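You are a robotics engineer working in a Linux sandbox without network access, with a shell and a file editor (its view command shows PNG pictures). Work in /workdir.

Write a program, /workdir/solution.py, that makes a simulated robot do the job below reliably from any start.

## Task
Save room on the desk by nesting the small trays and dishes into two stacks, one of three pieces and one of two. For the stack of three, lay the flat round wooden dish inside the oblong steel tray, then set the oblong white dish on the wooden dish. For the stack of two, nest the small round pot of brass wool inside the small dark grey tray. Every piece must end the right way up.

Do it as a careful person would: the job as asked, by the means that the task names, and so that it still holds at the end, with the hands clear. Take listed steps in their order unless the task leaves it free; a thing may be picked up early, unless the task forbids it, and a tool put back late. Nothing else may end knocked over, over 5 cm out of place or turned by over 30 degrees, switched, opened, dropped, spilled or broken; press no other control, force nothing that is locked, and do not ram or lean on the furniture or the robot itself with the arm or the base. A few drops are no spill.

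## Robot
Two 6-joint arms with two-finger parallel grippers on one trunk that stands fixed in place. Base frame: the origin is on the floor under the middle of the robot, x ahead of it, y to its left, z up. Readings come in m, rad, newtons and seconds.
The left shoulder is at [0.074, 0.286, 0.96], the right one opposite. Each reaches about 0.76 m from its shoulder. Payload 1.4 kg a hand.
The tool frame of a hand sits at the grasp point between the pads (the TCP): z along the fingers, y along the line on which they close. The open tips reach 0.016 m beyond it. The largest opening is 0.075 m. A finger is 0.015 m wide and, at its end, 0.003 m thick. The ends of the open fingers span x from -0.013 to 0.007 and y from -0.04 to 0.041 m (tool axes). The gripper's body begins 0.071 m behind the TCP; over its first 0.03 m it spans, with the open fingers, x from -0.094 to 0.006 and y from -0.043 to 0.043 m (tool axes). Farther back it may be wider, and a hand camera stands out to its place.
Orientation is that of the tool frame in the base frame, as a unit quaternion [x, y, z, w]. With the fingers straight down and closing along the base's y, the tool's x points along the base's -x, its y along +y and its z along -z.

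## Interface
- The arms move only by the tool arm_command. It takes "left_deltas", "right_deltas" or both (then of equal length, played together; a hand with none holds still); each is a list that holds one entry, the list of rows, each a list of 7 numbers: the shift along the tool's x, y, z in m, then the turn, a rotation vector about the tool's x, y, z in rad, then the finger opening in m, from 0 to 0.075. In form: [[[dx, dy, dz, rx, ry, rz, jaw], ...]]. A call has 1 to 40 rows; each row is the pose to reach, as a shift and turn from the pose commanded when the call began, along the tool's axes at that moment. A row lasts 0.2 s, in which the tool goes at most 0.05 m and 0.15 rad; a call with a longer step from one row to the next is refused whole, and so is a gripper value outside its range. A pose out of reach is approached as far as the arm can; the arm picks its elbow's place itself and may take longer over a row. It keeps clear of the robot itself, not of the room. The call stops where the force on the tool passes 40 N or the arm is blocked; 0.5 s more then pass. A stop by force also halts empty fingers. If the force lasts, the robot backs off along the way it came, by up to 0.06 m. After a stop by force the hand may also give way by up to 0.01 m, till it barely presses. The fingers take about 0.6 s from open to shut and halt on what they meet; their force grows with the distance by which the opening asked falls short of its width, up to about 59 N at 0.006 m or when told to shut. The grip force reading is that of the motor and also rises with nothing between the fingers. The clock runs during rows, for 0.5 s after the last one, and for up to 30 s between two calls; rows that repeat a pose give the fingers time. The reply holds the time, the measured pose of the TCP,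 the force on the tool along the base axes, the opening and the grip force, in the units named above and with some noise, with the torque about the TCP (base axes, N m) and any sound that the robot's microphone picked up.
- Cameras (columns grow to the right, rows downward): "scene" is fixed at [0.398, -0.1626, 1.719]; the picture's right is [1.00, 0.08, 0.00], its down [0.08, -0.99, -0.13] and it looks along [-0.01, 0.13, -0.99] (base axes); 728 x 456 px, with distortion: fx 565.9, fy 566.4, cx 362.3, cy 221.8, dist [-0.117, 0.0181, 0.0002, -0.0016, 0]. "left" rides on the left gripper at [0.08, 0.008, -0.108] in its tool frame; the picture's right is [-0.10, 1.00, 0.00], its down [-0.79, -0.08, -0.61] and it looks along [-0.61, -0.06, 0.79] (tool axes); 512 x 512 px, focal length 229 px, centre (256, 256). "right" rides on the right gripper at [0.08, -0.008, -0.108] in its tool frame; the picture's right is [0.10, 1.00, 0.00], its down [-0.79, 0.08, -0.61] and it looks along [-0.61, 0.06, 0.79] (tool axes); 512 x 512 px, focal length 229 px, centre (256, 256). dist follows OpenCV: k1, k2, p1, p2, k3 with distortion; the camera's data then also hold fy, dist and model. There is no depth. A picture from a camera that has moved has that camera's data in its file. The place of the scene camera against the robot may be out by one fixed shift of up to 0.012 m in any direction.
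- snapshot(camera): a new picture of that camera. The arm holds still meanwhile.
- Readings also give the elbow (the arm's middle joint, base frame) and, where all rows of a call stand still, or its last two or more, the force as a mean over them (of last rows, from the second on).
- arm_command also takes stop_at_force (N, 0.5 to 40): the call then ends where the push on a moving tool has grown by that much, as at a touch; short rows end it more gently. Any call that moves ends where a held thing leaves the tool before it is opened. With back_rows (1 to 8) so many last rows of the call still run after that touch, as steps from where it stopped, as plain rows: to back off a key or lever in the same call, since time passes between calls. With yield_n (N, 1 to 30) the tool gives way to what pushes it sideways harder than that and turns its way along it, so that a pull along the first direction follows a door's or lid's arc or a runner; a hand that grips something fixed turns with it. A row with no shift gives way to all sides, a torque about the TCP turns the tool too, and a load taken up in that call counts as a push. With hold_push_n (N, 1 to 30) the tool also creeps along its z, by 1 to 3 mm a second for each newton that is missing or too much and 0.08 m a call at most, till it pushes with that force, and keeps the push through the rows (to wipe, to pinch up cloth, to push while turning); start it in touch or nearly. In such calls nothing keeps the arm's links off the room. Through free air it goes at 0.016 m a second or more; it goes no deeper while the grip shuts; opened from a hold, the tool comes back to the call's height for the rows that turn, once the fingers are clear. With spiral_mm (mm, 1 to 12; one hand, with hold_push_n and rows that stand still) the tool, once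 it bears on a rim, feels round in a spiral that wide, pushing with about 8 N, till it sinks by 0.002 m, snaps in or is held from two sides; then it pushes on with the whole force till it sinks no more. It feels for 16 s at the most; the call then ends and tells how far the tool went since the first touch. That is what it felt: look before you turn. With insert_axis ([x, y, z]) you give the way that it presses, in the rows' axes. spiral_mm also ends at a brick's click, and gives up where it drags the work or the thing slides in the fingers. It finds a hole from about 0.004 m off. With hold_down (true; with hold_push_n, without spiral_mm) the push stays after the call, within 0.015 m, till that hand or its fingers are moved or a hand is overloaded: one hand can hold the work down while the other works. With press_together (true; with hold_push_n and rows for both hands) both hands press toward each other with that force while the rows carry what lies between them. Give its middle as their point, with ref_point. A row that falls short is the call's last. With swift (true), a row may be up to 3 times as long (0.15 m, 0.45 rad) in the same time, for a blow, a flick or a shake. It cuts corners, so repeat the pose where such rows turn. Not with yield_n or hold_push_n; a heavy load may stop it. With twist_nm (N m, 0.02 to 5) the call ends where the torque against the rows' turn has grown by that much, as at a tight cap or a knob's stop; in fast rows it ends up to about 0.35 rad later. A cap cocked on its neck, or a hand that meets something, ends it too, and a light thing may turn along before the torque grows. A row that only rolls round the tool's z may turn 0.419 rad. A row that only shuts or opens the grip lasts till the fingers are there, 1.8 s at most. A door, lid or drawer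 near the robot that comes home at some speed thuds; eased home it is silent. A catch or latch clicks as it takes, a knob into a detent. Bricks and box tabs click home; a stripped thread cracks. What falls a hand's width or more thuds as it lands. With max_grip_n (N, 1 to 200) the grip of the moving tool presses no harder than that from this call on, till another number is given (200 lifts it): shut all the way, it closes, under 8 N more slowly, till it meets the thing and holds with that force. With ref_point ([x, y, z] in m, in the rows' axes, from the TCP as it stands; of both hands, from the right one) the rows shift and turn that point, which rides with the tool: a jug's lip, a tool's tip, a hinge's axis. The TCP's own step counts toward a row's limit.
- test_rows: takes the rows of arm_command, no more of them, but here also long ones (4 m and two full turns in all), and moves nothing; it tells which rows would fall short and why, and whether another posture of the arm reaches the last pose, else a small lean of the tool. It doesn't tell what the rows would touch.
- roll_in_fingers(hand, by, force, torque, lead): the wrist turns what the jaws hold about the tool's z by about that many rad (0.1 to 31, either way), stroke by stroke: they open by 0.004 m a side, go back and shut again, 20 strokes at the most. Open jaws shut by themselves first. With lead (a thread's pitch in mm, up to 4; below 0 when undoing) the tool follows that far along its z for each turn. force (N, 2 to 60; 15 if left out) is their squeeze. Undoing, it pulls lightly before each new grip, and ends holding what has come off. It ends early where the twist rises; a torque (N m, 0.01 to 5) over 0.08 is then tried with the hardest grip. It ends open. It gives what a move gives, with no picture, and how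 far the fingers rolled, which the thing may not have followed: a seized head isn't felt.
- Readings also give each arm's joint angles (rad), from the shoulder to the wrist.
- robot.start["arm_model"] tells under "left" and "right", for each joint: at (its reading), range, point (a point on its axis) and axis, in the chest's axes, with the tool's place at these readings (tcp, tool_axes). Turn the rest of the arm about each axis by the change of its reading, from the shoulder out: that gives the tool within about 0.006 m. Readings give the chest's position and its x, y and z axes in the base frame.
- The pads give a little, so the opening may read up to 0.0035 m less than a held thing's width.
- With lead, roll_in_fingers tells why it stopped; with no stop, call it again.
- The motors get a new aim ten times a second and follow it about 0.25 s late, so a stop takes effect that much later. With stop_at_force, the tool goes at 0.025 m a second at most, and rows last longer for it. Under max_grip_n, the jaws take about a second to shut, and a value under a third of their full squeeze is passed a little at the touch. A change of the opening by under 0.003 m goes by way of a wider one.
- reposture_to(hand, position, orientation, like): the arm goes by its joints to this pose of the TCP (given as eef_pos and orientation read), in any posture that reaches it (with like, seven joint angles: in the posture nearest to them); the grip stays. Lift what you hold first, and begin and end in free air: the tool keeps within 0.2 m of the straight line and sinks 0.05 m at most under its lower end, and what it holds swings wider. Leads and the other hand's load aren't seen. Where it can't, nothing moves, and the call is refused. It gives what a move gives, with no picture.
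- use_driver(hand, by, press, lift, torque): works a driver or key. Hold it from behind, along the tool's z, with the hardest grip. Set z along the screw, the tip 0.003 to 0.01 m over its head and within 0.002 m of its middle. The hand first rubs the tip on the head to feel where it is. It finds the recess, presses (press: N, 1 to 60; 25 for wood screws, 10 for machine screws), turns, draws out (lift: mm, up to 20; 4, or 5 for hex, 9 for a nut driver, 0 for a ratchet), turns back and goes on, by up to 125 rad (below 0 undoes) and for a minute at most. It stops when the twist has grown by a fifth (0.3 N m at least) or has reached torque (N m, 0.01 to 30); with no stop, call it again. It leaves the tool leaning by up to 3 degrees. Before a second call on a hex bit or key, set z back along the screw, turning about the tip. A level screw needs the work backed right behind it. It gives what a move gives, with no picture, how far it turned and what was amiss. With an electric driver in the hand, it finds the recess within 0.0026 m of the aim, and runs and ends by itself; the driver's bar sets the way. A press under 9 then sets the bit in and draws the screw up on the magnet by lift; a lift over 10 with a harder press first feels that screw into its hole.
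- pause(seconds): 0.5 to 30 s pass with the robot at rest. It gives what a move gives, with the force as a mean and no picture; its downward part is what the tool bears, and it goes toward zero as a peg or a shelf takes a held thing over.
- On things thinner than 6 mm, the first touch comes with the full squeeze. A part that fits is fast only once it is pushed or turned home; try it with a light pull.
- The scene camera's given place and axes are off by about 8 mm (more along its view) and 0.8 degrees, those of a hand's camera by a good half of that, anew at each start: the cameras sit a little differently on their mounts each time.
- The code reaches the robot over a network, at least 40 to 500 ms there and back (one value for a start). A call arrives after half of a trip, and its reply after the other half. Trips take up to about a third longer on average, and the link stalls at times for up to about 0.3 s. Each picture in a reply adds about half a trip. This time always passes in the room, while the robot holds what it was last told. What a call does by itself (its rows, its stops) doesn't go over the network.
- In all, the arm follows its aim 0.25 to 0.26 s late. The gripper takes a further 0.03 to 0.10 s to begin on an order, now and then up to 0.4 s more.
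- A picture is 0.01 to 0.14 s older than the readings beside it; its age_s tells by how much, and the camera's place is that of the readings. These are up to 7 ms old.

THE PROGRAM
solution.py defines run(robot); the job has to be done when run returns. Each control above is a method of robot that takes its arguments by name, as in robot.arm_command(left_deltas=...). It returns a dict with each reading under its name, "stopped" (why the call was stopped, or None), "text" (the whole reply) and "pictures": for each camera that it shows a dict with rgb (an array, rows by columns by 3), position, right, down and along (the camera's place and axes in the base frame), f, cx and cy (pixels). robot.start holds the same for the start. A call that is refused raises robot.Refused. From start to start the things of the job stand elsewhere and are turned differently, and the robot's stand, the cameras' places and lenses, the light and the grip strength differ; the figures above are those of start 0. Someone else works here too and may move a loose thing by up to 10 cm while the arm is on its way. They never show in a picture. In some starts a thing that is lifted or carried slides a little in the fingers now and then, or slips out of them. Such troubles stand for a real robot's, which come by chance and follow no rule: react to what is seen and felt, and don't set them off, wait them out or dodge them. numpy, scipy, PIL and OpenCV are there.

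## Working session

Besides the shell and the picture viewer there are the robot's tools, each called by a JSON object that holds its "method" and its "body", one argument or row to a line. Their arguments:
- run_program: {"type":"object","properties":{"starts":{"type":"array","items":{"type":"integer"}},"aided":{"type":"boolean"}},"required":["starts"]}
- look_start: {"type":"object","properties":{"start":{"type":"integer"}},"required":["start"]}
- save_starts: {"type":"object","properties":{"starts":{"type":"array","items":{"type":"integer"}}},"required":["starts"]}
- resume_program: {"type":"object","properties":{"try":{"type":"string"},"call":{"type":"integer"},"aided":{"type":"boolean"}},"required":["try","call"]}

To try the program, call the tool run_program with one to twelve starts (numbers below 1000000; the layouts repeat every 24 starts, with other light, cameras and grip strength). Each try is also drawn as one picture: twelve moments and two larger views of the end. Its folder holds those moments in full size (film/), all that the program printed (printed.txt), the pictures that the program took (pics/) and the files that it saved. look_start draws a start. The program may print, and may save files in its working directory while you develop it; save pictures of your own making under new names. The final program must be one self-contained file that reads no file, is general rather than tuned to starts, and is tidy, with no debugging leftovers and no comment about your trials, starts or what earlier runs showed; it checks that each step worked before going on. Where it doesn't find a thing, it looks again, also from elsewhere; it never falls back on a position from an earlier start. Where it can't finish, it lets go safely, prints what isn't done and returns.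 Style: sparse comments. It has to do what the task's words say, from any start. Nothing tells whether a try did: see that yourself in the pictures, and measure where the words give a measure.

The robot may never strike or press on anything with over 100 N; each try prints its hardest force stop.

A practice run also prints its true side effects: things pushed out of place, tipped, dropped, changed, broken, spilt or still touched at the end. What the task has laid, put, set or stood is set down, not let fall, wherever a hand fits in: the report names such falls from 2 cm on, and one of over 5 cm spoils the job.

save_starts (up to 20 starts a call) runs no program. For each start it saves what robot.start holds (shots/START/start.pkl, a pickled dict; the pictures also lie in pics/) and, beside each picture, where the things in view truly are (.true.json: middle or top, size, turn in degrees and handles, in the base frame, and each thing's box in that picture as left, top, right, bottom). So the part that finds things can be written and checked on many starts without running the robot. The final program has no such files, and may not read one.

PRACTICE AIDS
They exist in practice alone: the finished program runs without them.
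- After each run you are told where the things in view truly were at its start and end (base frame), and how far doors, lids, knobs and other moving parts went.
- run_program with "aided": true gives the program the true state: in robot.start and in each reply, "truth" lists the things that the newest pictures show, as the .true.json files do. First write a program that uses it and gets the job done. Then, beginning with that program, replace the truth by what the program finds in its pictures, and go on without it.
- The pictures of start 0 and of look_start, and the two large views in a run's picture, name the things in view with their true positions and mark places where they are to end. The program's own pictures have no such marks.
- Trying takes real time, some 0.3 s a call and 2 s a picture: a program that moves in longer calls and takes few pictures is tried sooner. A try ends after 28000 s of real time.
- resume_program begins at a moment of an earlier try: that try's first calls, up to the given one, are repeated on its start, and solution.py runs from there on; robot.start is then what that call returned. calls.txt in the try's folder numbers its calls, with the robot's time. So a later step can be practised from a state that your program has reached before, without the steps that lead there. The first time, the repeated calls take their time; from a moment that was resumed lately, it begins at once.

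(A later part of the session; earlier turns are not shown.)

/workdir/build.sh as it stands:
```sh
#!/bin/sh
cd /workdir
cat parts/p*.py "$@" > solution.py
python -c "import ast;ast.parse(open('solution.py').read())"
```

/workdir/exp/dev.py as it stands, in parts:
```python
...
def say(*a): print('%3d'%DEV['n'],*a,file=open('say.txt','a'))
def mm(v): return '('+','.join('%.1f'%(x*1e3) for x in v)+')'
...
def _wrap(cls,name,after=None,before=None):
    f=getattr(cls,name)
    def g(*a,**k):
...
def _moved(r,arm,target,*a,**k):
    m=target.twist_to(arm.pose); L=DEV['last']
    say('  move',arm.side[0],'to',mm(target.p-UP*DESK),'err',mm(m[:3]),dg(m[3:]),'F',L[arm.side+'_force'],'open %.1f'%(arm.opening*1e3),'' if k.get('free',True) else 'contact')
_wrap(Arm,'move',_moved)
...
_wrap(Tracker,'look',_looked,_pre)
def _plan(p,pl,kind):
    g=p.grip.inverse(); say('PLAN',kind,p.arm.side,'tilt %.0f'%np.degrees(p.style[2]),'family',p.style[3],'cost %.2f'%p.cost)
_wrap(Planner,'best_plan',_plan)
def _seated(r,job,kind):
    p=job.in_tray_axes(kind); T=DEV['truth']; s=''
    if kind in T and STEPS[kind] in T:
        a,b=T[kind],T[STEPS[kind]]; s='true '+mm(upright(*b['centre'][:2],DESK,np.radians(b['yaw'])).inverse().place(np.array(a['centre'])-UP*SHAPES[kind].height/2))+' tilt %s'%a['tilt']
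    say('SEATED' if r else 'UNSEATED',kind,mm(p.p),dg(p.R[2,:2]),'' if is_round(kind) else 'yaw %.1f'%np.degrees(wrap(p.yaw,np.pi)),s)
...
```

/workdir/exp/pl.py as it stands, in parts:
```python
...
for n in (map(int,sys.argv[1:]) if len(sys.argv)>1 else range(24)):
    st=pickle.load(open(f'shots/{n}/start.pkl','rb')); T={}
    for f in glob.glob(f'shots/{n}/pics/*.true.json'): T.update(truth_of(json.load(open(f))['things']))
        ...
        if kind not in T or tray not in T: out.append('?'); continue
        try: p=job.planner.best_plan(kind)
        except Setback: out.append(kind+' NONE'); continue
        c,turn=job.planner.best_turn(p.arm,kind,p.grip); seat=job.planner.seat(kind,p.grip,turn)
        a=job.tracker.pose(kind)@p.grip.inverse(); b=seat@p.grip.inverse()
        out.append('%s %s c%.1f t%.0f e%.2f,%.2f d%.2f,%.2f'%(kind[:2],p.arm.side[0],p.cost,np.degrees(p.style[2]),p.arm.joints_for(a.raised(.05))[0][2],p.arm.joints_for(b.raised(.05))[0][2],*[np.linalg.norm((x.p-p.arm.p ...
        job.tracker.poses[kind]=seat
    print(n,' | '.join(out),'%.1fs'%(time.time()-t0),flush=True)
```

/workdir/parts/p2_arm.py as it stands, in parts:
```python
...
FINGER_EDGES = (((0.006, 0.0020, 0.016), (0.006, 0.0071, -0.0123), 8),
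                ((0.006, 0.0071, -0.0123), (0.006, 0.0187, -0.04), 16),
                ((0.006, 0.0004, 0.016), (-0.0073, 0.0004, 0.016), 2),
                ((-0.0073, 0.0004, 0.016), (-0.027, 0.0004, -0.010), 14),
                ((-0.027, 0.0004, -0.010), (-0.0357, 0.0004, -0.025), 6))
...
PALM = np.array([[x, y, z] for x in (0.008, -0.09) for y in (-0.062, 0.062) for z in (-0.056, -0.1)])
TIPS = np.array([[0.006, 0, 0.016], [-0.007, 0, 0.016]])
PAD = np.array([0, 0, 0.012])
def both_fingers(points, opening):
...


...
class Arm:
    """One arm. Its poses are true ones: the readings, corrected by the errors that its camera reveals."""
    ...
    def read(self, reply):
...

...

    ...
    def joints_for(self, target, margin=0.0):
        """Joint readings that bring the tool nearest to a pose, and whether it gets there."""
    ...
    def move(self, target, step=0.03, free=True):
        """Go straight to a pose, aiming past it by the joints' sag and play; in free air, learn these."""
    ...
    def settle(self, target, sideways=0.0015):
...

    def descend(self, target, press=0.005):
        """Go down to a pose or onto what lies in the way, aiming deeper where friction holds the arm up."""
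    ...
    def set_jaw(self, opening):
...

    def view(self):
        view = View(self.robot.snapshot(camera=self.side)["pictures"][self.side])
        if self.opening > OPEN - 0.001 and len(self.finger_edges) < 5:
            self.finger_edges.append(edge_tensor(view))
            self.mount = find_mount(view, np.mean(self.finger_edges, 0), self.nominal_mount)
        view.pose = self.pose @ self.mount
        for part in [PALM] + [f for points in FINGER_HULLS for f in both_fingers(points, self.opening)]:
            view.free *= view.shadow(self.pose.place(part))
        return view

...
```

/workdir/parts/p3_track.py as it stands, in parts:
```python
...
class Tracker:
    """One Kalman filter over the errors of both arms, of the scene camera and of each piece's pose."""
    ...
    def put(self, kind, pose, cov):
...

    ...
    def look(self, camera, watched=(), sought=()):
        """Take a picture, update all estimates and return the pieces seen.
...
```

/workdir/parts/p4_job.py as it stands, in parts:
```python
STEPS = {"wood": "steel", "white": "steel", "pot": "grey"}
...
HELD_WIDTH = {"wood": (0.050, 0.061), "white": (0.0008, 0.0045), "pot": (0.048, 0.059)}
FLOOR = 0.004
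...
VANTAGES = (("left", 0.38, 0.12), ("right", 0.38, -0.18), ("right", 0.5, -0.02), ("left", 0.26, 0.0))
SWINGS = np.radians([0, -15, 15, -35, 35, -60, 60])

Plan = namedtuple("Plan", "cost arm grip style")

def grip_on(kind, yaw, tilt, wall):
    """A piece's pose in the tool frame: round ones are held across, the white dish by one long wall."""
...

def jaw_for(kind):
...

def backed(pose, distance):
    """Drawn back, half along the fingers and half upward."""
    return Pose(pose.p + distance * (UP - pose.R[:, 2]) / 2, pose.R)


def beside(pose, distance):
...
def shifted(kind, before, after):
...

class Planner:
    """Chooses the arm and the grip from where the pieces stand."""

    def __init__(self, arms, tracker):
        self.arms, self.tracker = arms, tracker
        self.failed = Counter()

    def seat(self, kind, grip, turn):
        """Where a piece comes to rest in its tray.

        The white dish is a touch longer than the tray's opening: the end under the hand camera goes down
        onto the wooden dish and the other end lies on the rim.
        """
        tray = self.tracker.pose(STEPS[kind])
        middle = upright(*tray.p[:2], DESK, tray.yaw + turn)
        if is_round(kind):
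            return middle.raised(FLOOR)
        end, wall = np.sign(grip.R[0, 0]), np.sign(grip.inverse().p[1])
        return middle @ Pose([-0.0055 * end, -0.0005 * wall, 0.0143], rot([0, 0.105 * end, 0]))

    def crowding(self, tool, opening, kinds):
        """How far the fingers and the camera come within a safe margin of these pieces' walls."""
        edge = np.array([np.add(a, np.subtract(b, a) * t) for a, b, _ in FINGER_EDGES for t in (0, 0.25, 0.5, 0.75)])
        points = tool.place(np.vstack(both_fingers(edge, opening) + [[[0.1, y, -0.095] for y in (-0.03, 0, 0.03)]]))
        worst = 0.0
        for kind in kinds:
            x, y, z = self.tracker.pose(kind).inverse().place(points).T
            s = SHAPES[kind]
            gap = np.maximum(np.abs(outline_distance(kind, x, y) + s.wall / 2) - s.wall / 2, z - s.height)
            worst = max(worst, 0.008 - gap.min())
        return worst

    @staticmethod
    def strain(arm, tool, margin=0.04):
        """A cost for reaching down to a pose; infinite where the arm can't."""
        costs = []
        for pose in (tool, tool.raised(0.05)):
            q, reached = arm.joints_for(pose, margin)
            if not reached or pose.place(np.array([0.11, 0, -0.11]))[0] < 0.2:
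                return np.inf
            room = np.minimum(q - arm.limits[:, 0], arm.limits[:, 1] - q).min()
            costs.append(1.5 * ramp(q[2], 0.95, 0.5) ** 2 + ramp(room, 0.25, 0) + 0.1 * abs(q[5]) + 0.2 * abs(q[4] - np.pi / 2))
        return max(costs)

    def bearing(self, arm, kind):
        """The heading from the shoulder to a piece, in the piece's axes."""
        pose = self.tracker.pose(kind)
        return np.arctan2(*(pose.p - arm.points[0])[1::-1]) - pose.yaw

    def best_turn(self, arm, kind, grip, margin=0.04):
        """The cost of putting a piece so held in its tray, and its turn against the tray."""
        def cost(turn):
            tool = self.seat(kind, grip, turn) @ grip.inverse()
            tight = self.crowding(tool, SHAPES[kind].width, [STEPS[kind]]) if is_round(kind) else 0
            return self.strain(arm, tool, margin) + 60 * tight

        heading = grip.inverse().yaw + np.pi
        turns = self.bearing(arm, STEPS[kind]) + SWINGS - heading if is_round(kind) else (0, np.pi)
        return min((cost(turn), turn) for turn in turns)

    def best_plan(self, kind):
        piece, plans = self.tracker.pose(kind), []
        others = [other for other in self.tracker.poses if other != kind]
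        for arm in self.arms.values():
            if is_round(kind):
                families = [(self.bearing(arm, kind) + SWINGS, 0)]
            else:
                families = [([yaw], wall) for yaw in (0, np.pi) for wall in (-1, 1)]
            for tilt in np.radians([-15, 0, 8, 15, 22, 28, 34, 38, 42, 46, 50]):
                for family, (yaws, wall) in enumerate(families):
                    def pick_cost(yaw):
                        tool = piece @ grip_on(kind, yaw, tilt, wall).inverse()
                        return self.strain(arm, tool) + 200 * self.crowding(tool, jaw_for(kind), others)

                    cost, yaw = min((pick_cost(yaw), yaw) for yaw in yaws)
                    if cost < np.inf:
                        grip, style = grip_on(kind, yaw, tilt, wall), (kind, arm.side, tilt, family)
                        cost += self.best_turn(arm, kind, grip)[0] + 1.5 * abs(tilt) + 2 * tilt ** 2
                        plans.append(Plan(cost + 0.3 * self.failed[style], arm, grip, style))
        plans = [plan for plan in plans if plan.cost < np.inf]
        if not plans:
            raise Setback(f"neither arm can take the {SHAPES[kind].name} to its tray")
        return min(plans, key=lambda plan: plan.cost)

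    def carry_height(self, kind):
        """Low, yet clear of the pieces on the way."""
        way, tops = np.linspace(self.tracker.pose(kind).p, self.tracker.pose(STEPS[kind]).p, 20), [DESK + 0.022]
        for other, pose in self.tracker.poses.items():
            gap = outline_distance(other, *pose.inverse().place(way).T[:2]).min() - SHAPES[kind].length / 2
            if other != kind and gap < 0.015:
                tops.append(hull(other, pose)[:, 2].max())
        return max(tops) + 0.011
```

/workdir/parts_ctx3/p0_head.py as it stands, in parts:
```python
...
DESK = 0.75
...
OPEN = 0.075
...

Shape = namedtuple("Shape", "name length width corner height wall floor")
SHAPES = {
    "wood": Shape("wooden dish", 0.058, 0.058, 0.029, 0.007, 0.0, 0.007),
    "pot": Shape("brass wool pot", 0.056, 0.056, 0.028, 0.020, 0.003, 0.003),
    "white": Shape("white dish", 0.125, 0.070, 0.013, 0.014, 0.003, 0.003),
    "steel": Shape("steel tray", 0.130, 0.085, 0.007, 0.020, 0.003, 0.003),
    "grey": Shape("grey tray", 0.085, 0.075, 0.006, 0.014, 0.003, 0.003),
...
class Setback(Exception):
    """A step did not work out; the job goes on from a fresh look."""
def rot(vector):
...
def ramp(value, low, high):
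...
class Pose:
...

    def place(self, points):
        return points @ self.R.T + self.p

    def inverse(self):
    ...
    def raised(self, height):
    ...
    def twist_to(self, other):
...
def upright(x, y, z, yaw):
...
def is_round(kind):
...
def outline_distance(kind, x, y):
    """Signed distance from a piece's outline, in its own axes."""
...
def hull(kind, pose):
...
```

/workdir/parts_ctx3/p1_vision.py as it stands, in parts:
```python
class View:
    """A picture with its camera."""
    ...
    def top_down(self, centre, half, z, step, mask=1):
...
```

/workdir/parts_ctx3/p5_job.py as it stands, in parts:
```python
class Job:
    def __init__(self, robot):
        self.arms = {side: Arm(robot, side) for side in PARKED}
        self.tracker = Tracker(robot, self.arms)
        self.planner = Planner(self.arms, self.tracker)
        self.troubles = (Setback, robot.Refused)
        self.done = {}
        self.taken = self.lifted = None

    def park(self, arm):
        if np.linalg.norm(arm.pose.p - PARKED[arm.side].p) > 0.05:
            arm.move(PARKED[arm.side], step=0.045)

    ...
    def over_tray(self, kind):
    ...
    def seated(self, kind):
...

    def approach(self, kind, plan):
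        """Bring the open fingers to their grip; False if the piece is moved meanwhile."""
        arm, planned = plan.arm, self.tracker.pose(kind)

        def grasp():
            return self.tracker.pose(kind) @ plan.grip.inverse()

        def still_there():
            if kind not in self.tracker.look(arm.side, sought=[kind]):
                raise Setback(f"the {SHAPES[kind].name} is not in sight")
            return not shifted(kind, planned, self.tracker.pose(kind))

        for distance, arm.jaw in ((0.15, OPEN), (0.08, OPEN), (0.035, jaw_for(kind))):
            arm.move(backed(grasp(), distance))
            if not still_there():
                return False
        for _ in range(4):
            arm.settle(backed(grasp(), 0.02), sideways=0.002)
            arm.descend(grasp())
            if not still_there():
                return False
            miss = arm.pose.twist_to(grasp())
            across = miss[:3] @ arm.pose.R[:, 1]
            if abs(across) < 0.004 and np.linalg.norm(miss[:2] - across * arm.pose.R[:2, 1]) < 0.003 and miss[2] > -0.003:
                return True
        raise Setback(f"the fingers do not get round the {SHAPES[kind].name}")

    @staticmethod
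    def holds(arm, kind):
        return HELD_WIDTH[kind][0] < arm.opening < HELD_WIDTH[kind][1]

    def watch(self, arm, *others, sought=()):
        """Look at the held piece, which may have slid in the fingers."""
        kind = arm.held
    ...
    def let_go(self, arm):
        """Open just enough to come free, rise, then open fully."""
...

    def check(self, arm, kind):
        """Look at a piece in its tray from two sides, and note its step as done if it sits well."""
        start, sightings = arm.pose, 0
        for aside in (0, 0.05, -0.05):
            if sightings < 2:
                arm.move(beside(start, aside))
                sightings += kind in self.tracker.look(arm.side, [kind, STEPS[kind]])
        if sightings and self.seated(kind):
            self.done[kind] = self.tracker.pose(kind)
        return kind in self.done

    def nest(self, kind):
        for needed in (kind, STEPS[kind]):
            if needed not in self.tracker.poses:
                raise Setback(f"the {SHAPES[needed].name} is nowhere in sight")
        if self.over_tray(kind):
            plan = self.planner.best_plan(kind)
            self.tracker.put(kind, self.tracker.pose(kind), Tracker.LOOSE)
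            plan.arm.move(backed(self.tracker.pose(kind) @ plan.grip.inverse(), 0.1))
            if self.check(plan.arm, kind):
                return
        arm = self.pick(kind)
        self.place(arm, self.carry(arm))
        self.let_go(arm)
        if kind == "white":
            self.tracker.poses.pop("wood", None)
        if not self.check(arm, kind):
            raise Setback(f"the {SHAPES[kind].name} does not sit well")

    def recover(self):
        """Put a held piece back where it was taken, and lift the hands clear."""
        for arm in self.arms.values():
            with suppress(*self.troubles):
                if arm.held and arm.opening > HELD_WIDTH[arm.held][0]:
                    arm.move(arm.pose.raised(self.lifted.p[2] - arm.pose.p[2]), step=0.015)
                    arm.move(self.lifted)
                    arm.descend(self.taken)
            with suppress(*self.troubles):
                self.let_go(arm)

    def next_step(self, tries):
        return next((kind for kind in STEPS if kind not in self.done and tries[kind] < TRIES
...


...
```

```bash
cd /workdir && python - <<'E'
s=open('parts/p0_head.py').read()
s=s.replace('0.056, 0.056, 0.028, 0.020, 0.003, 0.003','0.056, 0.056, 0.028, 0.020, 0.002')
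s=s.replace('0.058, 0.058, 0.029, 0.007, 0.0, 0.007','0.0576, 0.0576, 0.0288, 0.007, 0.0')
s=s.replace(', 0.003, 0.003)',', 0.003)').replace('height wall floor','height wall')
open('parts/p0_head.py','w').write(s)

s=open('parts/p4_job.py').read()
s=s[:s.index('class Planner')]
s=s.replace('Plan = namedtuple("Plan", "cost arm grip style")','Plan = namedtuple("Plan", "cost arm grip style spot")')
s=s.replace('SWINGS = np','MIDDLE = np.array([0.4, 0.0])\nAWKWARD = 2.4\nSWINGS = np')
s+='''class Planner:
    """Chooses the arm and the grip from where the pieces stand."""

    def __init__(self, arms, tracker):
        self.arms, self.tracker = arms, tracker
        self.tried = Counter()

    def seat(self, kind, grip, turn, spot=None):
        """Where a piece comes to rest in its tray, or on a spot of the desk.

        The white dish is a touch longer than the tray's opening: the end under the hand camera goes down
        onto the wooden dish and the other end lies on the rim.
        """
        site = spot or self.tracker.pose(STEPS[kind])
        middle = upright(*site.p[:2], DESK, site.yaw + turn)
        if spot or is_round(kind):
            return middle.raised(0 if spot else FLOOR)
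        end, wall = np.sign(grip.R[0, 0]), np.sign(grip.inverse().p[1])
        return middle @ Pose([-0.005 * end, -0.0005 * wall, 0.0143], rot([0, 0.105 * end, 0]))

    def crowding(self, tool, opening, kinds):
        """How far the fingers and the camera come within a safe margin of these pieces' walls."""
        edge = np.array([np.add(a, np.subtract(b, a) * t) for a, b, _ in FINGER_EDGES for t in (0, 0.25, 0.5, 0.75)])
        points = tool.place(np.vstack(both_fingers(edge, opening) + [CAMERA]))
        worst = 0.0
        for kind in kinds:
            x, y, z = self.tracker.pose(kind).inverse().place(points).T
            s = SHAPES[kind]
            gap = np.maximum(np.abs(outline_distance(kind, x, y) + s.wall / 2) - s.wall / 2, z - s.height)
            worst = max(worst, 0.008 - gap.min())
        return worst

    @staticmethod
    def strain(arm, tool, margin=0.04):
        """A cost for reaching down to a pose; infinite where the arm can't."""
        costs, camera = [], tool.place(CAMERA).min(0)
        if camera[0] < 0.19 or camera[2] < DESK + 0.006:
            return np.inf
        for pose in (tool, tool.raised(0.05)):
            q, reached = arm.joints_for(pose, margin)
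            if not reached:
                return np.inf
            room = np.minimum(q - arm.limits[:, 0], arm.limits[:, 1] - q).min()
            costs.append(1.5 * ramp(q[2], 0.95, 0.5) ** 2 + ramp(room, 0.25, 0) + 0.1 * abs(q[5])
                         + 0.2 * abs(q[4] - np.pi / 2))
        return max(costs)

    @staticmethod
    def bearing(arm, pose):
        """The heading from the shoulder to a pose, in that pose's axes."""
        return np.arctan2(*(pose.p - arm.points[0])[1::-1]) - pose.yaw

    def best_turn(self, arm, kind, grip, spot=None, margin=0.04):
        """The cost of putting down a piece so held, and its turn against its tray or spot."""
        others = [other for other in self.tracker.poses
                  if other != kind and (spot or STEPS[kind] not in (other, STEPS.get(other)))]
        opening = SHAPES[kind].width if is_round(kind) else 0.01

        def cost(turn):
            tool = self.seat(kind, grip, turn, spot) @ grip.inverse()
            tight = self.crowding(tool, opening, [STEPS[kind]]) if is_round(kind) else 0
            return self.strain(arm, tool, margin) + 60 * tight + 200 * self.crowding(tool, opening, others)

        turns = self.bearing(arm, spot or self.tracker.pose(STEPS[kind])) + SWINGS - grip.inverse().yaw - np.pi
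        return min((cost(turn), turn) for turn in (turns if spot or is_round(kind) else (0, np.pi)))

    def best_plan(self, kind, arms, piece=None, spot=None):
        piece, plans = piece or self.tracker.pose(kind), [Plan(np.inf, None, None, None, None)]
        others = [other for other in self.tracker.poses if other != kind]
        for arm in arms:
            if is_round(kind):
                families = [(self.bearing(arm, piece) + SWINGS, 0)]
            else:
                families = [([yaw], wall) for yaw in (0, np.pi) for wall in (-1, 1)]
            for tilt in np.radians([-15, 0, 8, 15, 22, 28, 34, 38, 42, 46, 50]):
                for family, (yaws, wall) in enumerate(families):
                    def pick_cost(yaw):
                        tool = piece @ grip_on(kind, yaw, tilt, wall).inverse()
                        return self.strain(arm, tool) + 200 * self.crowding(tool, jaw_for(kind), others)

                    cost, yaw = min((pick_cost(yaw), yaw) for yaw in yaws)
                    if cost < np.inf:
                        grip, style = grip_on(kind, yaw, tilt, wall), (kind, arm.side, tilt, family)
                        cost += self.best_turn(arm, kind, grip, spot)[0] + 1.5 * abs(tilt) + 2 * tilt ** 2
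                        plans.append(Plan(cost + 0.3 * self.tried[style], arm, grip, style, spot))
        return min(plans, key=lambda plan: plan.cost)

    def bare_spot(self, kind):
        """A spot of the desk with nothing on it that both arms reach, or None."""
        points, colour, bare = self.tracker.view("scene").top_down(MIDDLE, 0.18, DESK, 0.002)
        bare &= np.hypot(*np.gradient(cv2.GaussianBlur(colour.mean(2), (0, 0), 1))) < 0.04
        for other, pose in self.tracker.poses.items():
            bare &= outline_distance(other, *np.moveaxis(pose.inverse().place(points), -1, 0)[:2]) > 0
        room = 0.002 * cv2.distanceTransform(np.pad(bare, 1).astype(np.uint8), cv2.DIST_L2, 5)[1:-1, 1:-1]
        spots = points[room > SHAPES[kind].length / 2 + 0.025]
        return upright(*min(spots, key=lambda p: np.linalg.norm(p[:2] - MIDDLE)), 0) if len(spots) else None

    def choose(self, kind):
        """Straight to the tray, or, where that is awkward, first to a spot from which the other arm goes on."""
        arms = list(self.arms.values())
        plan = self.best_plan(kind, arms)
        spot = self.bare_spot(kind) if plan.cost > AWKWARD else None
        if spot:
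            first, second = self.best_plan(kind, arms, spot=spot), self.best_plan(kind, arms, piece=spot)
            if max(first.cost, second.cost) + 0.6 < plan.cost:
                return first
        return plan

    def carry_height(self, kind, goal):
        """For the piece's underside: low, yet clear of the pieces on the way."""
        way, tops = np.linspace(self.tracker.pose(kind).p, goal.p, 20), [DESK + 0.021]
        for other, pose in self.tracker.poses.items():
            gap = outline_distance(other, *pose.inverse().place(way).T[:2]).min() - SHAPES[kind].length / 2
            if other != kind and gap < 0.015:
                tops.append(hull(other, pose)[:, 2].max())
        return max(tops) + 0.013
'''
open('parts/p4_job.py','w').write(s)

s=open('parts/p2_arm.py').read()
s=s.replace('TIPS = np','CAMERA = np.array([[0.097, y, -0.095] for y in (-0.03, -0.01, 0.01, 0.03)])\nTIPS = np')
s=s.replace('''    def view(self):
        view = View(self.robot.snapshot(camera=self.side)''','''    def wait(self):
        self.read(self.robot.pause(seconds=1.5))

    def view(self):
        view = View(self.robot.snapshot(camera=self.side)''')
open('parts/p2_arm.py','w').write(s)

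s=open('parts/p5_job.py').read()
s=s.replace("step=0.045","step=0.04").replace("self.taken = self.lifted = None","self.taken = None")
a=s.index('    def approach(');b=s.index('    def place(')
s=s[:a]+'''    def sight(self, arm, kind, watched=(), sought=()):
        """Look with a hand's camera, and once more after a moment if this piece does not show."""
        seen = self.tracker.look(arm.side, watched, sought)
        if kind not in seen:
            arm.wait()
            seen = self.tracker.look(arm.side, watched, sought)
        return seen

    def find(self, arm, kind):
        if kind not in self.sight(arm, kind, sought=[kind]):
            raise Setback(f"the {SHAPES[kind].name} is not in sight")
        return self.tracker.pose(kind)

    def approach(self, kind, plan):
        """Bring the open fingers to their grip; False if the piece is moved meanwhile."""
        arm, planned = plan.arm, self.tracker.pose(kind)

        def grasp():
            return self.tracker.pose(kind) @ plan.grip.inverse()

        for distance, arm.jaw in ((0.08, OPEN), (0.04, jaw_for(kind))):
            arm.move(backed(grasp(), distance))
            if shifted(kind, planned, self.find(arm, kind)):
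                return False
        for _ in range(4):
            arm.settle(backed(grasp(), 0.022), sideways=0.002)
            arm.descend(grasp())
            if kind not in self.sight(arm, kind, sought=[kind]) or shifted(kind, planned, self.tracker.pose(kind)):
                return False
            miss = arm.pose.twist_to(grasp())
            across = miss[:3] @ arm.pose.R[:, 1]
            if abs(across) < 0.004 and np.linalg.norm(miss[:2] - across * arm.pose.R[:2, 1]) < 0.003 and miss[2] > -0.003:
                return True
        raise Setback(f"the fingers do not get round the {SHAPES[kind].name}")

    def pick(self, kind, plan):
        arm = plan.arm
        for _ in range(5):
            arm.jaw = OPEN
            arm.move(backed(self.tracker.pose(kind) @ plan.grip.inverse(), 0.15))
            self.find(arm, kind)
            plan = self.planner.best_plan(kind, [arm], spot=plan.spot)
            if not plan.arm:
                raise Setback(f"the {SHAPES[kind].name} is out of the {arm.side} arm's reach")
            self.planner.tried[plan.style] += 1
            if self.approach(kind, plan):
                break
            self.planner.tried[plan.style] -= 1
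            arm.move(backed(arm.pose, np.clip(DESK + 0.1 - arm.pose.p[2], 0, 0.1)))
        else:
            raise Setback(f"the {SHAPES[kind].name} does not stay in place")
        self.tracker.handled.add(kind)
        arm.set_jaw(0.0)
        if not holds(arm, kind):
            raise Setback(f"the fingers did not close on the {SHAPES[kind].name}")
        self.taken = self.tracker.pose(kind)
        arm.held, arm.grip = kind, arm.pose.inverse() @ self.taken

    def watch(self, arm, *others, sought=()):
        """Look at the held piece, which may have slid in the fingers; round ones show in the opening as well."""
        kind = arm.held
        if not holds(arm, kind):
            raise Setback(f"the {SHAPES[kind].name} slipped")
        seen = self.sight(arm, kind, [kind, *others], sought)
        if kind not in seen and not is_round(kind):
            raise Setback(f"the {SHAPES[kind].name} does not sit in the fingers as it should")
        return seen

    def lift(self, arm, goal):
        """Raise the held piece till it clears the way to a goal; returns the height of its underside."""
        height = self.planner.carry_height(arm.held, goal)
        for _ in range(5):
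            short = height - hull(arm.held, self.tracker.pose(arm.held))[:, 2].min()
            if short < 0.004:
                return height
            arm.move(arm.pose.raised(short), step=0.015)
            self.tracker.look(arm.side, [arm.held])
        raise Setback(f"the {SHAPES[arm.held].name} does not come up")

    def above(self, arm, seat):
        """Lift the held piece, and give the tool's pose that brings it over a seat at that height."""
        return seat.raised(self.lift(arm, seat) - hull(arm.held, seat)[:, 2].min()) @ arm.grip.inverse()

    def set_down(self, arm, seat):
        arm.move(self.above(arm, seat))
        self.tracker.look(arm.side, [arm.held])
        arm.descend(seat @ arm.grip.inverse())
        self.let_go(arm)

    def carry(self, arm):
        """Bring the held piece to where the hand camera sees its tray; returns its turn against the tray."""
        kind, tray = arm.held, STEPS[arm.held]
        contents = ["wood"] if kind == "white" and "wood" in self.tracker.poses else []
        self.lift(arm, self.tracker.pose(tray))
        self.watch(arm)
        for _ in range(5):
            cost, turn = self.planner.best_turn(arm, kind, arm.grip, margin=0.01)
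            if cost == np.inf:
                raise Setback(f"the {SHAPES[tray].name} is out of reach with this grip")
            expected, tool = self.tracker.pose(tray), self.above(arm, self.planner.seat(kind, arm.grip, turn))
            if kind == "white":
                views = [beside(tool, aside * np.sign(arm.grip.p[1])) for aside in (0.06, -0.075, 0.03, 0)]
                tool = next((view for view in views if self.planner.strain(arm, view, 0.01) < 1), tool)
            arm.move(tool)
            if tray not in self.watch(arm, sought=contents + [tray]) and tray not in self.tracker.look("scene", sought=[tray]):
                del self.tracker.poses[tray]
                raise Setback(f"the {SHAPES[tray].name} is not in sight")
            if not shifted(tray, expected, self.tracker.pose(tray)):
                if contents and not self.seated("wood"):
                    del self.done["wood"]
                    raise Setback("the wooden dish has left the middle of its tray")
                return turn
        raise Setback(f"the {SHAPES[tray].name} does not stay in place")

'''+s[b:]
a=s.index('    def check(');b=s.index('    def next_step(')
s=s[:a]+'''    def check(self, arm, kind):
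        """Look at a piece in its tray from two sides, and note its step as done if it sits well."""
        def sighted():
            return kind in self.tracker.look(arm.side, [kind, STEPS[kind]])

        sightings = sighted()
        for view in sorted((beside(arm.pose, aside) for aside in (0.05, -0.05)), key=lambda v: self.planner.strain(arm, v)):
            if sightings < 2:
                arm.move(view)
                sightings += sighted()
        if sightings and self.seated(kind):
            self.done[kind] = self.tracker.pose(kind)
        return kind in self.done

    def nest(self, kind):
        for needed in (kind, STEPS[kind]):
            if needed not in self.tracker.poses:
                raise Setback(f"the {SHAPES[needed].name} is nowhere in sight")
        plan = self.planner.choose(kind)
        arm = plan.arm
        if not arm:
            raise Setback(f"neither arm can take the {SHAPES[kind].name} to its tray")
        if self.over_tray(kind):
            self.tracker.put(kind, self.tracker.pose(kind), Tracker.LOOSE)
            arm.move(backed(self.tracker.pose(kind) @ plan.grip.inverse(), 0.1))
            if self.check(arm, kind):
                return
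        self.pick(kind, plan)
        if plan.spot:
            turn = self.planner.best_turn(arm, kind, arm.grip, plan.spot, margin=0.01)[1]
            return self.set_down(arm, self.planner.seat(kind, arm.grip, turn, plan.spot))
        self.place(arm, self.carry(arm))
        self.let_go(arm)
        if kind == "white":
            self.tracker.poses.pop("wood", None)
        if not self.check(arm, kind):
            raise Setback(f"the {SHAPES[kind].name} does not sit well")

    def recover(self):
        """Put a held piece back where it was taken, and lift the hands clear."""
        for arm in self.arms.values():
            with suppress(*self.troubles):
                if arm.held and arm.opening > HELD_WIDTH[arm.held][0] / 2:
                    self.set_down(arm, self.taken)
            with suppress(*self.troubles):
                self.let_go(arm)

'''+s[b:]
open('parts/p5_job.py','w').write(s)
s=open('parts/p4_job.py').read()
s=s.replace('''def backed(''','''def holds(arm, kind):
    return HELD_WIDTH[kind][0] < arm.opening < HELD_WIDTH[kind][1]


def backed(''')
open('parts/p4_job.py','w').write(s)
s=open('exp/dev.py').read()
a=s.index('def _plan');b=s.index('def _seated')
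s=s[:a]+'''def _plan(p,pl,kind,arms,piece=None,spot=None):
    say('PLAN',kind,'from spot' if piece else 'to spot '+mm(spot.p[:2]) if spot else '',*((p.arm.side,'tilt %.0f'%np.degrees(p.style[2]),'family',p.style[3],'cost %.2f'%p.cost) if p.arm else ['NONE']))
_wrap(Planner,'best_plan',_plan)
'''+s[b:]
s=s.replace("'F',L[arm.side+'_force'],'open","'e%.2f'%arm.q[2],'F',L[arm.side+'_force'],'open")
open('exp/dev.py','w').write(s)
s=open('exp/pl.py').read()
s=s.replace("""        try: p=job.planner.best_plan(kind)
        except Setback: out.append(kind+' NONE'); continue
        c,turn=job.planner.best_turn(p.arm,kind,p.grip); seat=job.planner.seat(kind,p.grip,turn)
""","""        job.tracker.robot.snapshot=lambda camera: st
        p=job.planner.choose(kind)
        if not p.arm: out.append(kind+' NONE'); continue
        if p.spot: out.append('SPOT %s'%p.spot.p[:2])
        c,turn=job.planner.best_turn(p.arm,kind,p.grip,p.spot); seat=job.planner.seat(kind,p.grip,turn,p.spot)
""").replace("job.tracker.poses[kind]=seat","job.tracker.poses[kind]=job.planner.seat(kind,p.grip,turn)").replace("st=pickle.load(open(f'shots/{n}/start.pkl','rb'));","st=pickle.load(open(f'shots/{n}/start.pkl','rb')); Arm.links=lambda s: [];")
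open('exp/pl.py','w').write(s)
E
grep -n "floor" parts/*.py; python exp/pl.py 0 1 4 6 13 15 16 18 19
```

```text
0 wo r c1.8 t34 e0.94,1.23 d0.60,0.56 | wh l c0.3 t0 e1.35,1.46 d0.44,0.42 | po r c1.4 t28 e1.93,0.85 d0.42,0.56 3.0s
1 wo r c1.4 t28 e1.83,0.93 d0.44,0.57 | wh l c0.2 t0 e2.10,1.26 d0.27,0.45 | po r c1.4 t28 e2.20,1.05 d0.36,0.56 2.9s
4 wo r c1.9 t34 e0.76,1.07 d0.61,0.58 | wh l c0.7 t15 e1.75,1.01 d0.38,0.53 | po r c1.3 t28 e1.81,0.86 d0.45,0.57 3.6s
6 wo r c2.2 t38 e1.43,0.75 d0.55,0.63 | wh l c0.7 t15 e1.77,1.00 d0.39,0.53 | po r c3.0 t50 e1.92,0.85 d0.52,0.67 5.6s
13 wo r c1.2 t22 e1.31,0.87 d0.50,0.55 | wh l c0.7 t-15 e1.96,1.36 d0.24,0.40 | po r c1.7 t34 e1.71,0.84 d0.49,0.60 2.1s
15 wo r c1.3 t28 e1.37,0.94 d0.52,0.57 | wh l c0.8 t15 e2.13,1.09 d0.30,0.52 | po r c2.0 t38 e2.14,0.81 d0.42,0.62 3.6s
16 SPOT [ 0.4   -0.018] | wo r c1.7 t34 e0.82,2.01 d0.61,0.44 | wh l c0.2 t0 e1.54,1.05 d0.38,0.47 | po r c1.4 t28 e1.15,0.97 d0.55,0.57 6.4s
18 wo r c1.6 t34 e1.50,1.01 d0.53,0.59 | wh l c0.3 t8 e2.10,1.10 d0.30,0.49 | po r c2.1 t34 e2.04,0.76 d0.43,0.61 3.0s
19 wo r c1.2 t28 e0.98,1.03 d0.57,0.56 | wh l c0.8 t15 e1.97,0.80 d0.36,0.55 | po r c1.9 t38 e1.97,0.93 d0.46,0.61 2.8s
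```

```bash
cd /workdir && python - <<'E'
s=open('parts/p5_job.py').read()
s=s.replace('''            arm.move(arm.pose.raised(short), step=0.015)
            self.tracker.look(arm.side, [arm.held])
''','''            arm.move(arm.pose.raised(short), step=0.015)
''')
open('parts/p5_job.py','w').write(s)
E
./build.sh exp/dev.py
```

```text
(no output)
```

{"method": "run_program", "body": {
  "starts": [6,13,16,0],
  "aided": true
}}

```text
start 6: the program ran to its end; ended at 203 s after 119 calls; force stops 0; side effects: none; picture: runs/016_start6/film.png
truly, at the start (base frame, m): small wooden dish middle [0.604, -0.16, 0.753], turned -88.0 degrees; steel rod tray middle [0.559, 0.092, 0.76], turned -45.0 degrees; weighing dish middle [0.407, 0.197, 0.757], turned -145.0 degrees; brass wool tip cleaner middle [0.501, -0.013, 0.76], turned 134.0 degrees; small grey tray middle [0.686, -0.049, 0.757], turned -45.0 degrees; rechargeable battery middle [0.212, 0.283, 0.757], turned -45.0 degrees; rechargeable battery middle [0.248, 0.318, 0.757], turned -45.0 degrees; solder wire reel middle [0.421, 0.357, 0.764], turned -45.0 degrees; rechargeable battery middle [0.283, 0.353, 0.757], turned -45.0 degrees; small copper square middle [0.555, 0.315, 0.764], turned -37.0 degrees; heatproof tile middle [0.555, 0.315, 0.756], turned -45.0 degrees; soldering iron lead middle [0.4, 0.478, 0.757]; soldering iron middle [0.574, 0.522, 0.788], turned -45.0 degrees; soldering iron rest middle [0.555, 0.506, 0.772], turned -45.0 degrees; mobile phone middle [0.739, 0.124, 0.754], turned -52.0 degrees
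truly, at the end (base frame, m): steel rod tray middle [0.557, 0.089, 0.76], turned -45.0 degrees; weighing dish middle [0.561, 0.087, 0.771], turned 135.0 degrees; brass wool tip cleaner middle [0.697, -0.066, 0.769], turned 130.0 degrees; small grey tray middle [0.688, -0.051, 0.757], turned -45.0 degrees; rechargeable battery middle [0.283, 0.353, 0.757], turned -45.0 degrees; soldering iron lead middle [0.4, 0.478, 0.757]; rechargeable battery middle [0.248, 0.318, 0.757], turned -45.0 degrees; solder wire reel middle [0.421, 0.357, 0.764], turned -45.0 degrees; rechargeable battery middle [0.212, 0.283, 0.757], turned -45.0 degrees; soldering heat dial middle [0.466, 0.598, 0.79], turned to 0.0 degrees (shut 0.0, open 240.0); soldering station switch middle [0.506, 0.57, 0.786], turned to -11.0 degrees (shut -11.0, open 11.0); soldering iron middle [0.574, 0.522, 0.788], turned -45.0 degrees; soldering iron rest middle [0.555, 0.506, 0.772], turned -45.0 degrees; small copper square middle [0.555, 0.315, 0.764], turned -37.0 degrees; heatproof tile middle [0.555, 0.315, 0.756], turned -45.0 degrees; soldering station middle [0.527, 0.64, 0.797], turned -45.0 degrees
truly, parts that move: soldering heat dial turns from 0 (shut) to 240 (open) degrees: 0 at the start, 0 to 0 on the way, 0 at the end; soldering station switch turns from -11 (shut) to 11 (open) degrees: -11 at the start, -11 to -11 on the way, -11 at the end
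Setback: row 1 steps farther than a row can; nothing moved.
Both stacks are done.

start 13: the program ran to its end; ended at 169 s after 111 calls; force stops 0; side effects: none; picture: runs/016_start13/film.png
truly, at the start (base frame, m): small wooden dish middle [0.552, -0.177, 0.753], turned -56.0 degrees; steel rod tray middle [0.438, 0.106, 0.76], turned -144.0 degrees; weighing dish middle [0.264, 0.153, 0.757], turned -13.0 degrees; brass wool tip cleaner middle [0.496, -0.06, 0.76], turned -19.0 degrees; small grey tray middle [0.615, -0.049, 0.757], turned -45.0 degrees; solder wire reel middle [0.35, 0.357, 0.764], turned -45.0 degrees; rechargeable battery middle [0.177, 0.318, 0.757], turned -45.0 degrees; small copper square middle [0.484, 0.315, 0.764], turned -37.0 degrees; rechargeable battery middle [0.212, 0.353, 0.757], turned -45.0 degrees; heatproof tile middle [0.484, 0.315, 0.756], turned -45.0 degrees; mobile phone middle [0.668, 0.124, 0.754], turned -52.0 degrees; soldering iron lead middle [0.329, 0.478, 0.757]
truly, at the end (base frame, m): steel rod tray middle [0.438, 0.106, 0.76], turned -145.0 degrees; weighing dish middle [0.442, 0.109, 0.771], turned 36.0 degrees; brass wool tip cleaner middle [0.621, -0.047, 0.764], turned -24.0 degrees; small grey tray middle [0.615, -0.049, 0.757], turned -45.0 degrees; soldering iron lead middle [0.329, 0.478, 0.757]; solder wire reel middle [0.35, 0.357, 0.764], turned -45.0 degrees; rechargeable battery middle [0.212, 0.353, 0.757], turned -45.0 degrees; rechargeable battery middle [0.177, 0.318, 0.757], turned -45.0 degrees; soldering iron middle [0.503, 0.522, 0.788], turned -45.0 degrees; soldering station switch middle [0.436, 0.57, 0.786], turned to -11.0 degrees (shut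 -11.0, open 11.0); soldering iron rest middle [0.484, 0.506, 0.772], turned -45.0 degrees; small copper square middle [0.484, 0.315, 0.764], turned -37.0 degrees; heatproof tile middle [0.484, 0.315, 0.756], turned -45.0 degrees; soldering station middle [0.456, 0.64, 0.797], turned -45.0 degrees; battery charger middle [0.647, 0.463, 0.763], turned -45.0 degrees; copper pyramid frame middle [0.09, 0.741, 0.809], turned -45.0 degrees
truly, parts that move: soldering heat dial turns from 0 (shut) to 240 (open) degrees: 0 at the start, 0 to 0 on the way, 0 at the end; soldering station switch turns from -11 (shut) to 11 (open) degrees: -11 at the start, -11 to -11 on the way, -11 at the end
Both stacks are done.

start 16: the program ran to its end; ended at 219 s after 148 calls; force stops 0; side effects: none; picture: runs/016_start16/film.png
truly, at the start (base frame, m): small wooden dish middle [0.663, -0.187, 0.753], turned 155.0 degrees; steel rod tray middle [0.54, 0.156, 0.76], turned -128.0 degrees; weighing dish middle [0.382, 0.085, 0.757], turned 169.0 degrees; brass wool tip cleaner middle [0.583, -0.119, 0.76], turned 74.0 degrees; small grey tray middle [0.552, -0.01, 0.757], turned 48.0 degrees; solder wire reel middle [0.35, 0.357, 0.764], turned -45.0 degrees; rechargeable battery middle [0.177, 0.318, 0.757], turned -45.0 degrees; rechargeable battery middle [0.212, 0.353, 0.757], turned -45.0 degrees; small copper square middle [0.484, 0.315, 0.764], turned -37.0 degrees; heatproof tile middle [0.484, 0.315, 0.756], turned -45.0 degrees; soldering iron lead middle [0.329, 0.478, 0.757]; mobile phone middle [0.668, 0.124, 0.754], turned -52.0 degrees; soldering iron middle [0.503, 0.522, 0.788], turned -45.0 degrees
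truly, at the end (base frame, m): steel rod tray middle [0.54, 0.156, 0.76], turned -128.0 degrees; weighing dish middle [0.543, 0.16, 0.771], turned -128.0 degrees; brass wool tip cleaner middle [0.561, -0.011, 0.764], turned 88.0 degrees; small grey tray middle [0.561, -0.008, 0.757], turned 56.0 degrees; solder wire reel middle [0.35, 0.357, 0.764], turned -45.0 degrees; soldering iron lead middle [0.329, 0.478, 0.757]; rechargeable battery middle [0.212, 0.353, 0.757], turned -45.0 degrees; soldering iron middle [0.503, 0.522, 0.788], turned -45.0 degrees; soldering heat dial middle [0.395, 0.598, 0.79], turned to 0.0 degrees (shut 0.0, open 240.0); soldering station switch middle [0.436, 0.57, 0.786], turned to -11.0 degrees (shut -11.0, open 11.0); rechargeable battery middle [0.177, 0.318, 0.757], turned -45.0 degrees; small copper square middle [0.484, 0.315, 0.764], turned -37.0 degrees; soldering iron rest middle [0.484, 0.506, 0.772], turned -45.0 degrees; heatproof tile middle [0.484, 0.315, 0.756], turned -45.0 degrees; soldering station middle [0.456, 0.64, 0.797], turned -45.0 degrees; battery charger middle [0.647, 0.463, 0.763], turned -45.0 degrees
truly, parts that move: soldering heat dial turns from 0 (shut) to 240 (open) degrees: 0 at the start, 0 to 0 on the way, 0 at the end; soldering station switch turns from -11 (shut) to 11 (open) degrees: -11 at the start, -11 to -11 on the way, -11 at the end
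Setback: row 1 steps farther than a row can; nothing moved.
Both stacks are done.

start 0: the program ran to its end; ended at 171 s after 114 calls; force stops 0; side effects: none; picture: runs/016_start0/film.png
truly, at the start (base frame, m): small wooden dish middle [0.66, -0.237, 0.753], turned 16.0 degrees; steel rod tray middle [0.462, 0.105, 0.76], turned -138.0 degrees; weighing dish middle [0.334, -0.001, 0.757], turned -131.0 degrees; brass wool tip cleaner middle [0.468, -0.173, 0.76], turned -21.0 degrees; small grey tray middle [0.593, -0.11, 0.757], turned -142.0 degrees; rechargeable battery middle [0.141, 0.283, 0.757], turned -45.0 degrees; solder wire reel middle [0.315, 0.322, 0.764], turned -45.0 degrees; rechargeable battery middle [0.177, 0.318, 0.757], turned -45.0 degrees; small copper square middle [0.449, 0.279, 0.764], turned -37.0 degrees; heatproof tile middle [0.449, 0.279, 0.756], turned -45.0 degrees; mobile phone middle [0.633, 0.088, 0.754], turned -52.0 degrees; soldering iron lead middle [0.294, 0.443, 0.757]
truly, at the end (base frame, m): steel rod tray middle [0.464, 0.103, 0.76], turned -137.0 degrees; weighing dish middle [0.471, 0.104, 0.772], turned 44.0 degrees; brass wool tip cleaner middle [0.599, -0.11, 0.764], turned -15.0 degrees; small grey tray middle [0.595, -0.111, 0.757], turned -133.0 degrees; soldering iron lead middle [0.294, 0.443, 0.757]; solder wire reel middle [0.315, 0.322, 0.764], turned -45.0 degrees; soldering iron middle [0.468, 0.487, 0.788], turned -45.0 degrees; soldering heat dial middle [0.359, 0.563, 0.79], turned to 0.0 degrees (shut 0.0, open 240.0); soldering station switch middle [0.4, 0.535, 0.786], turned to -11.0 degrees (shut -11.0, open 11.0); soldering iron rest middle [0.449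, 0.47, 0.772], turned -45.0 degrees; rechargeable battery middle [0.177, 0.318, 0.757], turned -45.0 degrees; soldering station middle [0.421, 0.605, 0.797], turned -45.0 degrees; small copper square middle [0.449, 0.279, 0.764], turned -37.0 degrees; heatproof tile middle [0.449, 0.279, 0.756], turned -45.0 degrees; rechargeable battery middle [0.141, 0.283, 0.757], turned -45.0 degrees; soldering station plug middle [0.511, 0.709, 0.842], turned -45.0 degrees
truly, parts that move: soldering station switch turns from -11 (shut) to 11 (open) degrees: -11 at the start, -11 to -11 on the way, -11 at the end; soldering heat dial turns from 0 (shut) to 240 (open) degrees: 0 at the start, 0 to 0 on the way, 0 at the end
Both stacks are done.
```

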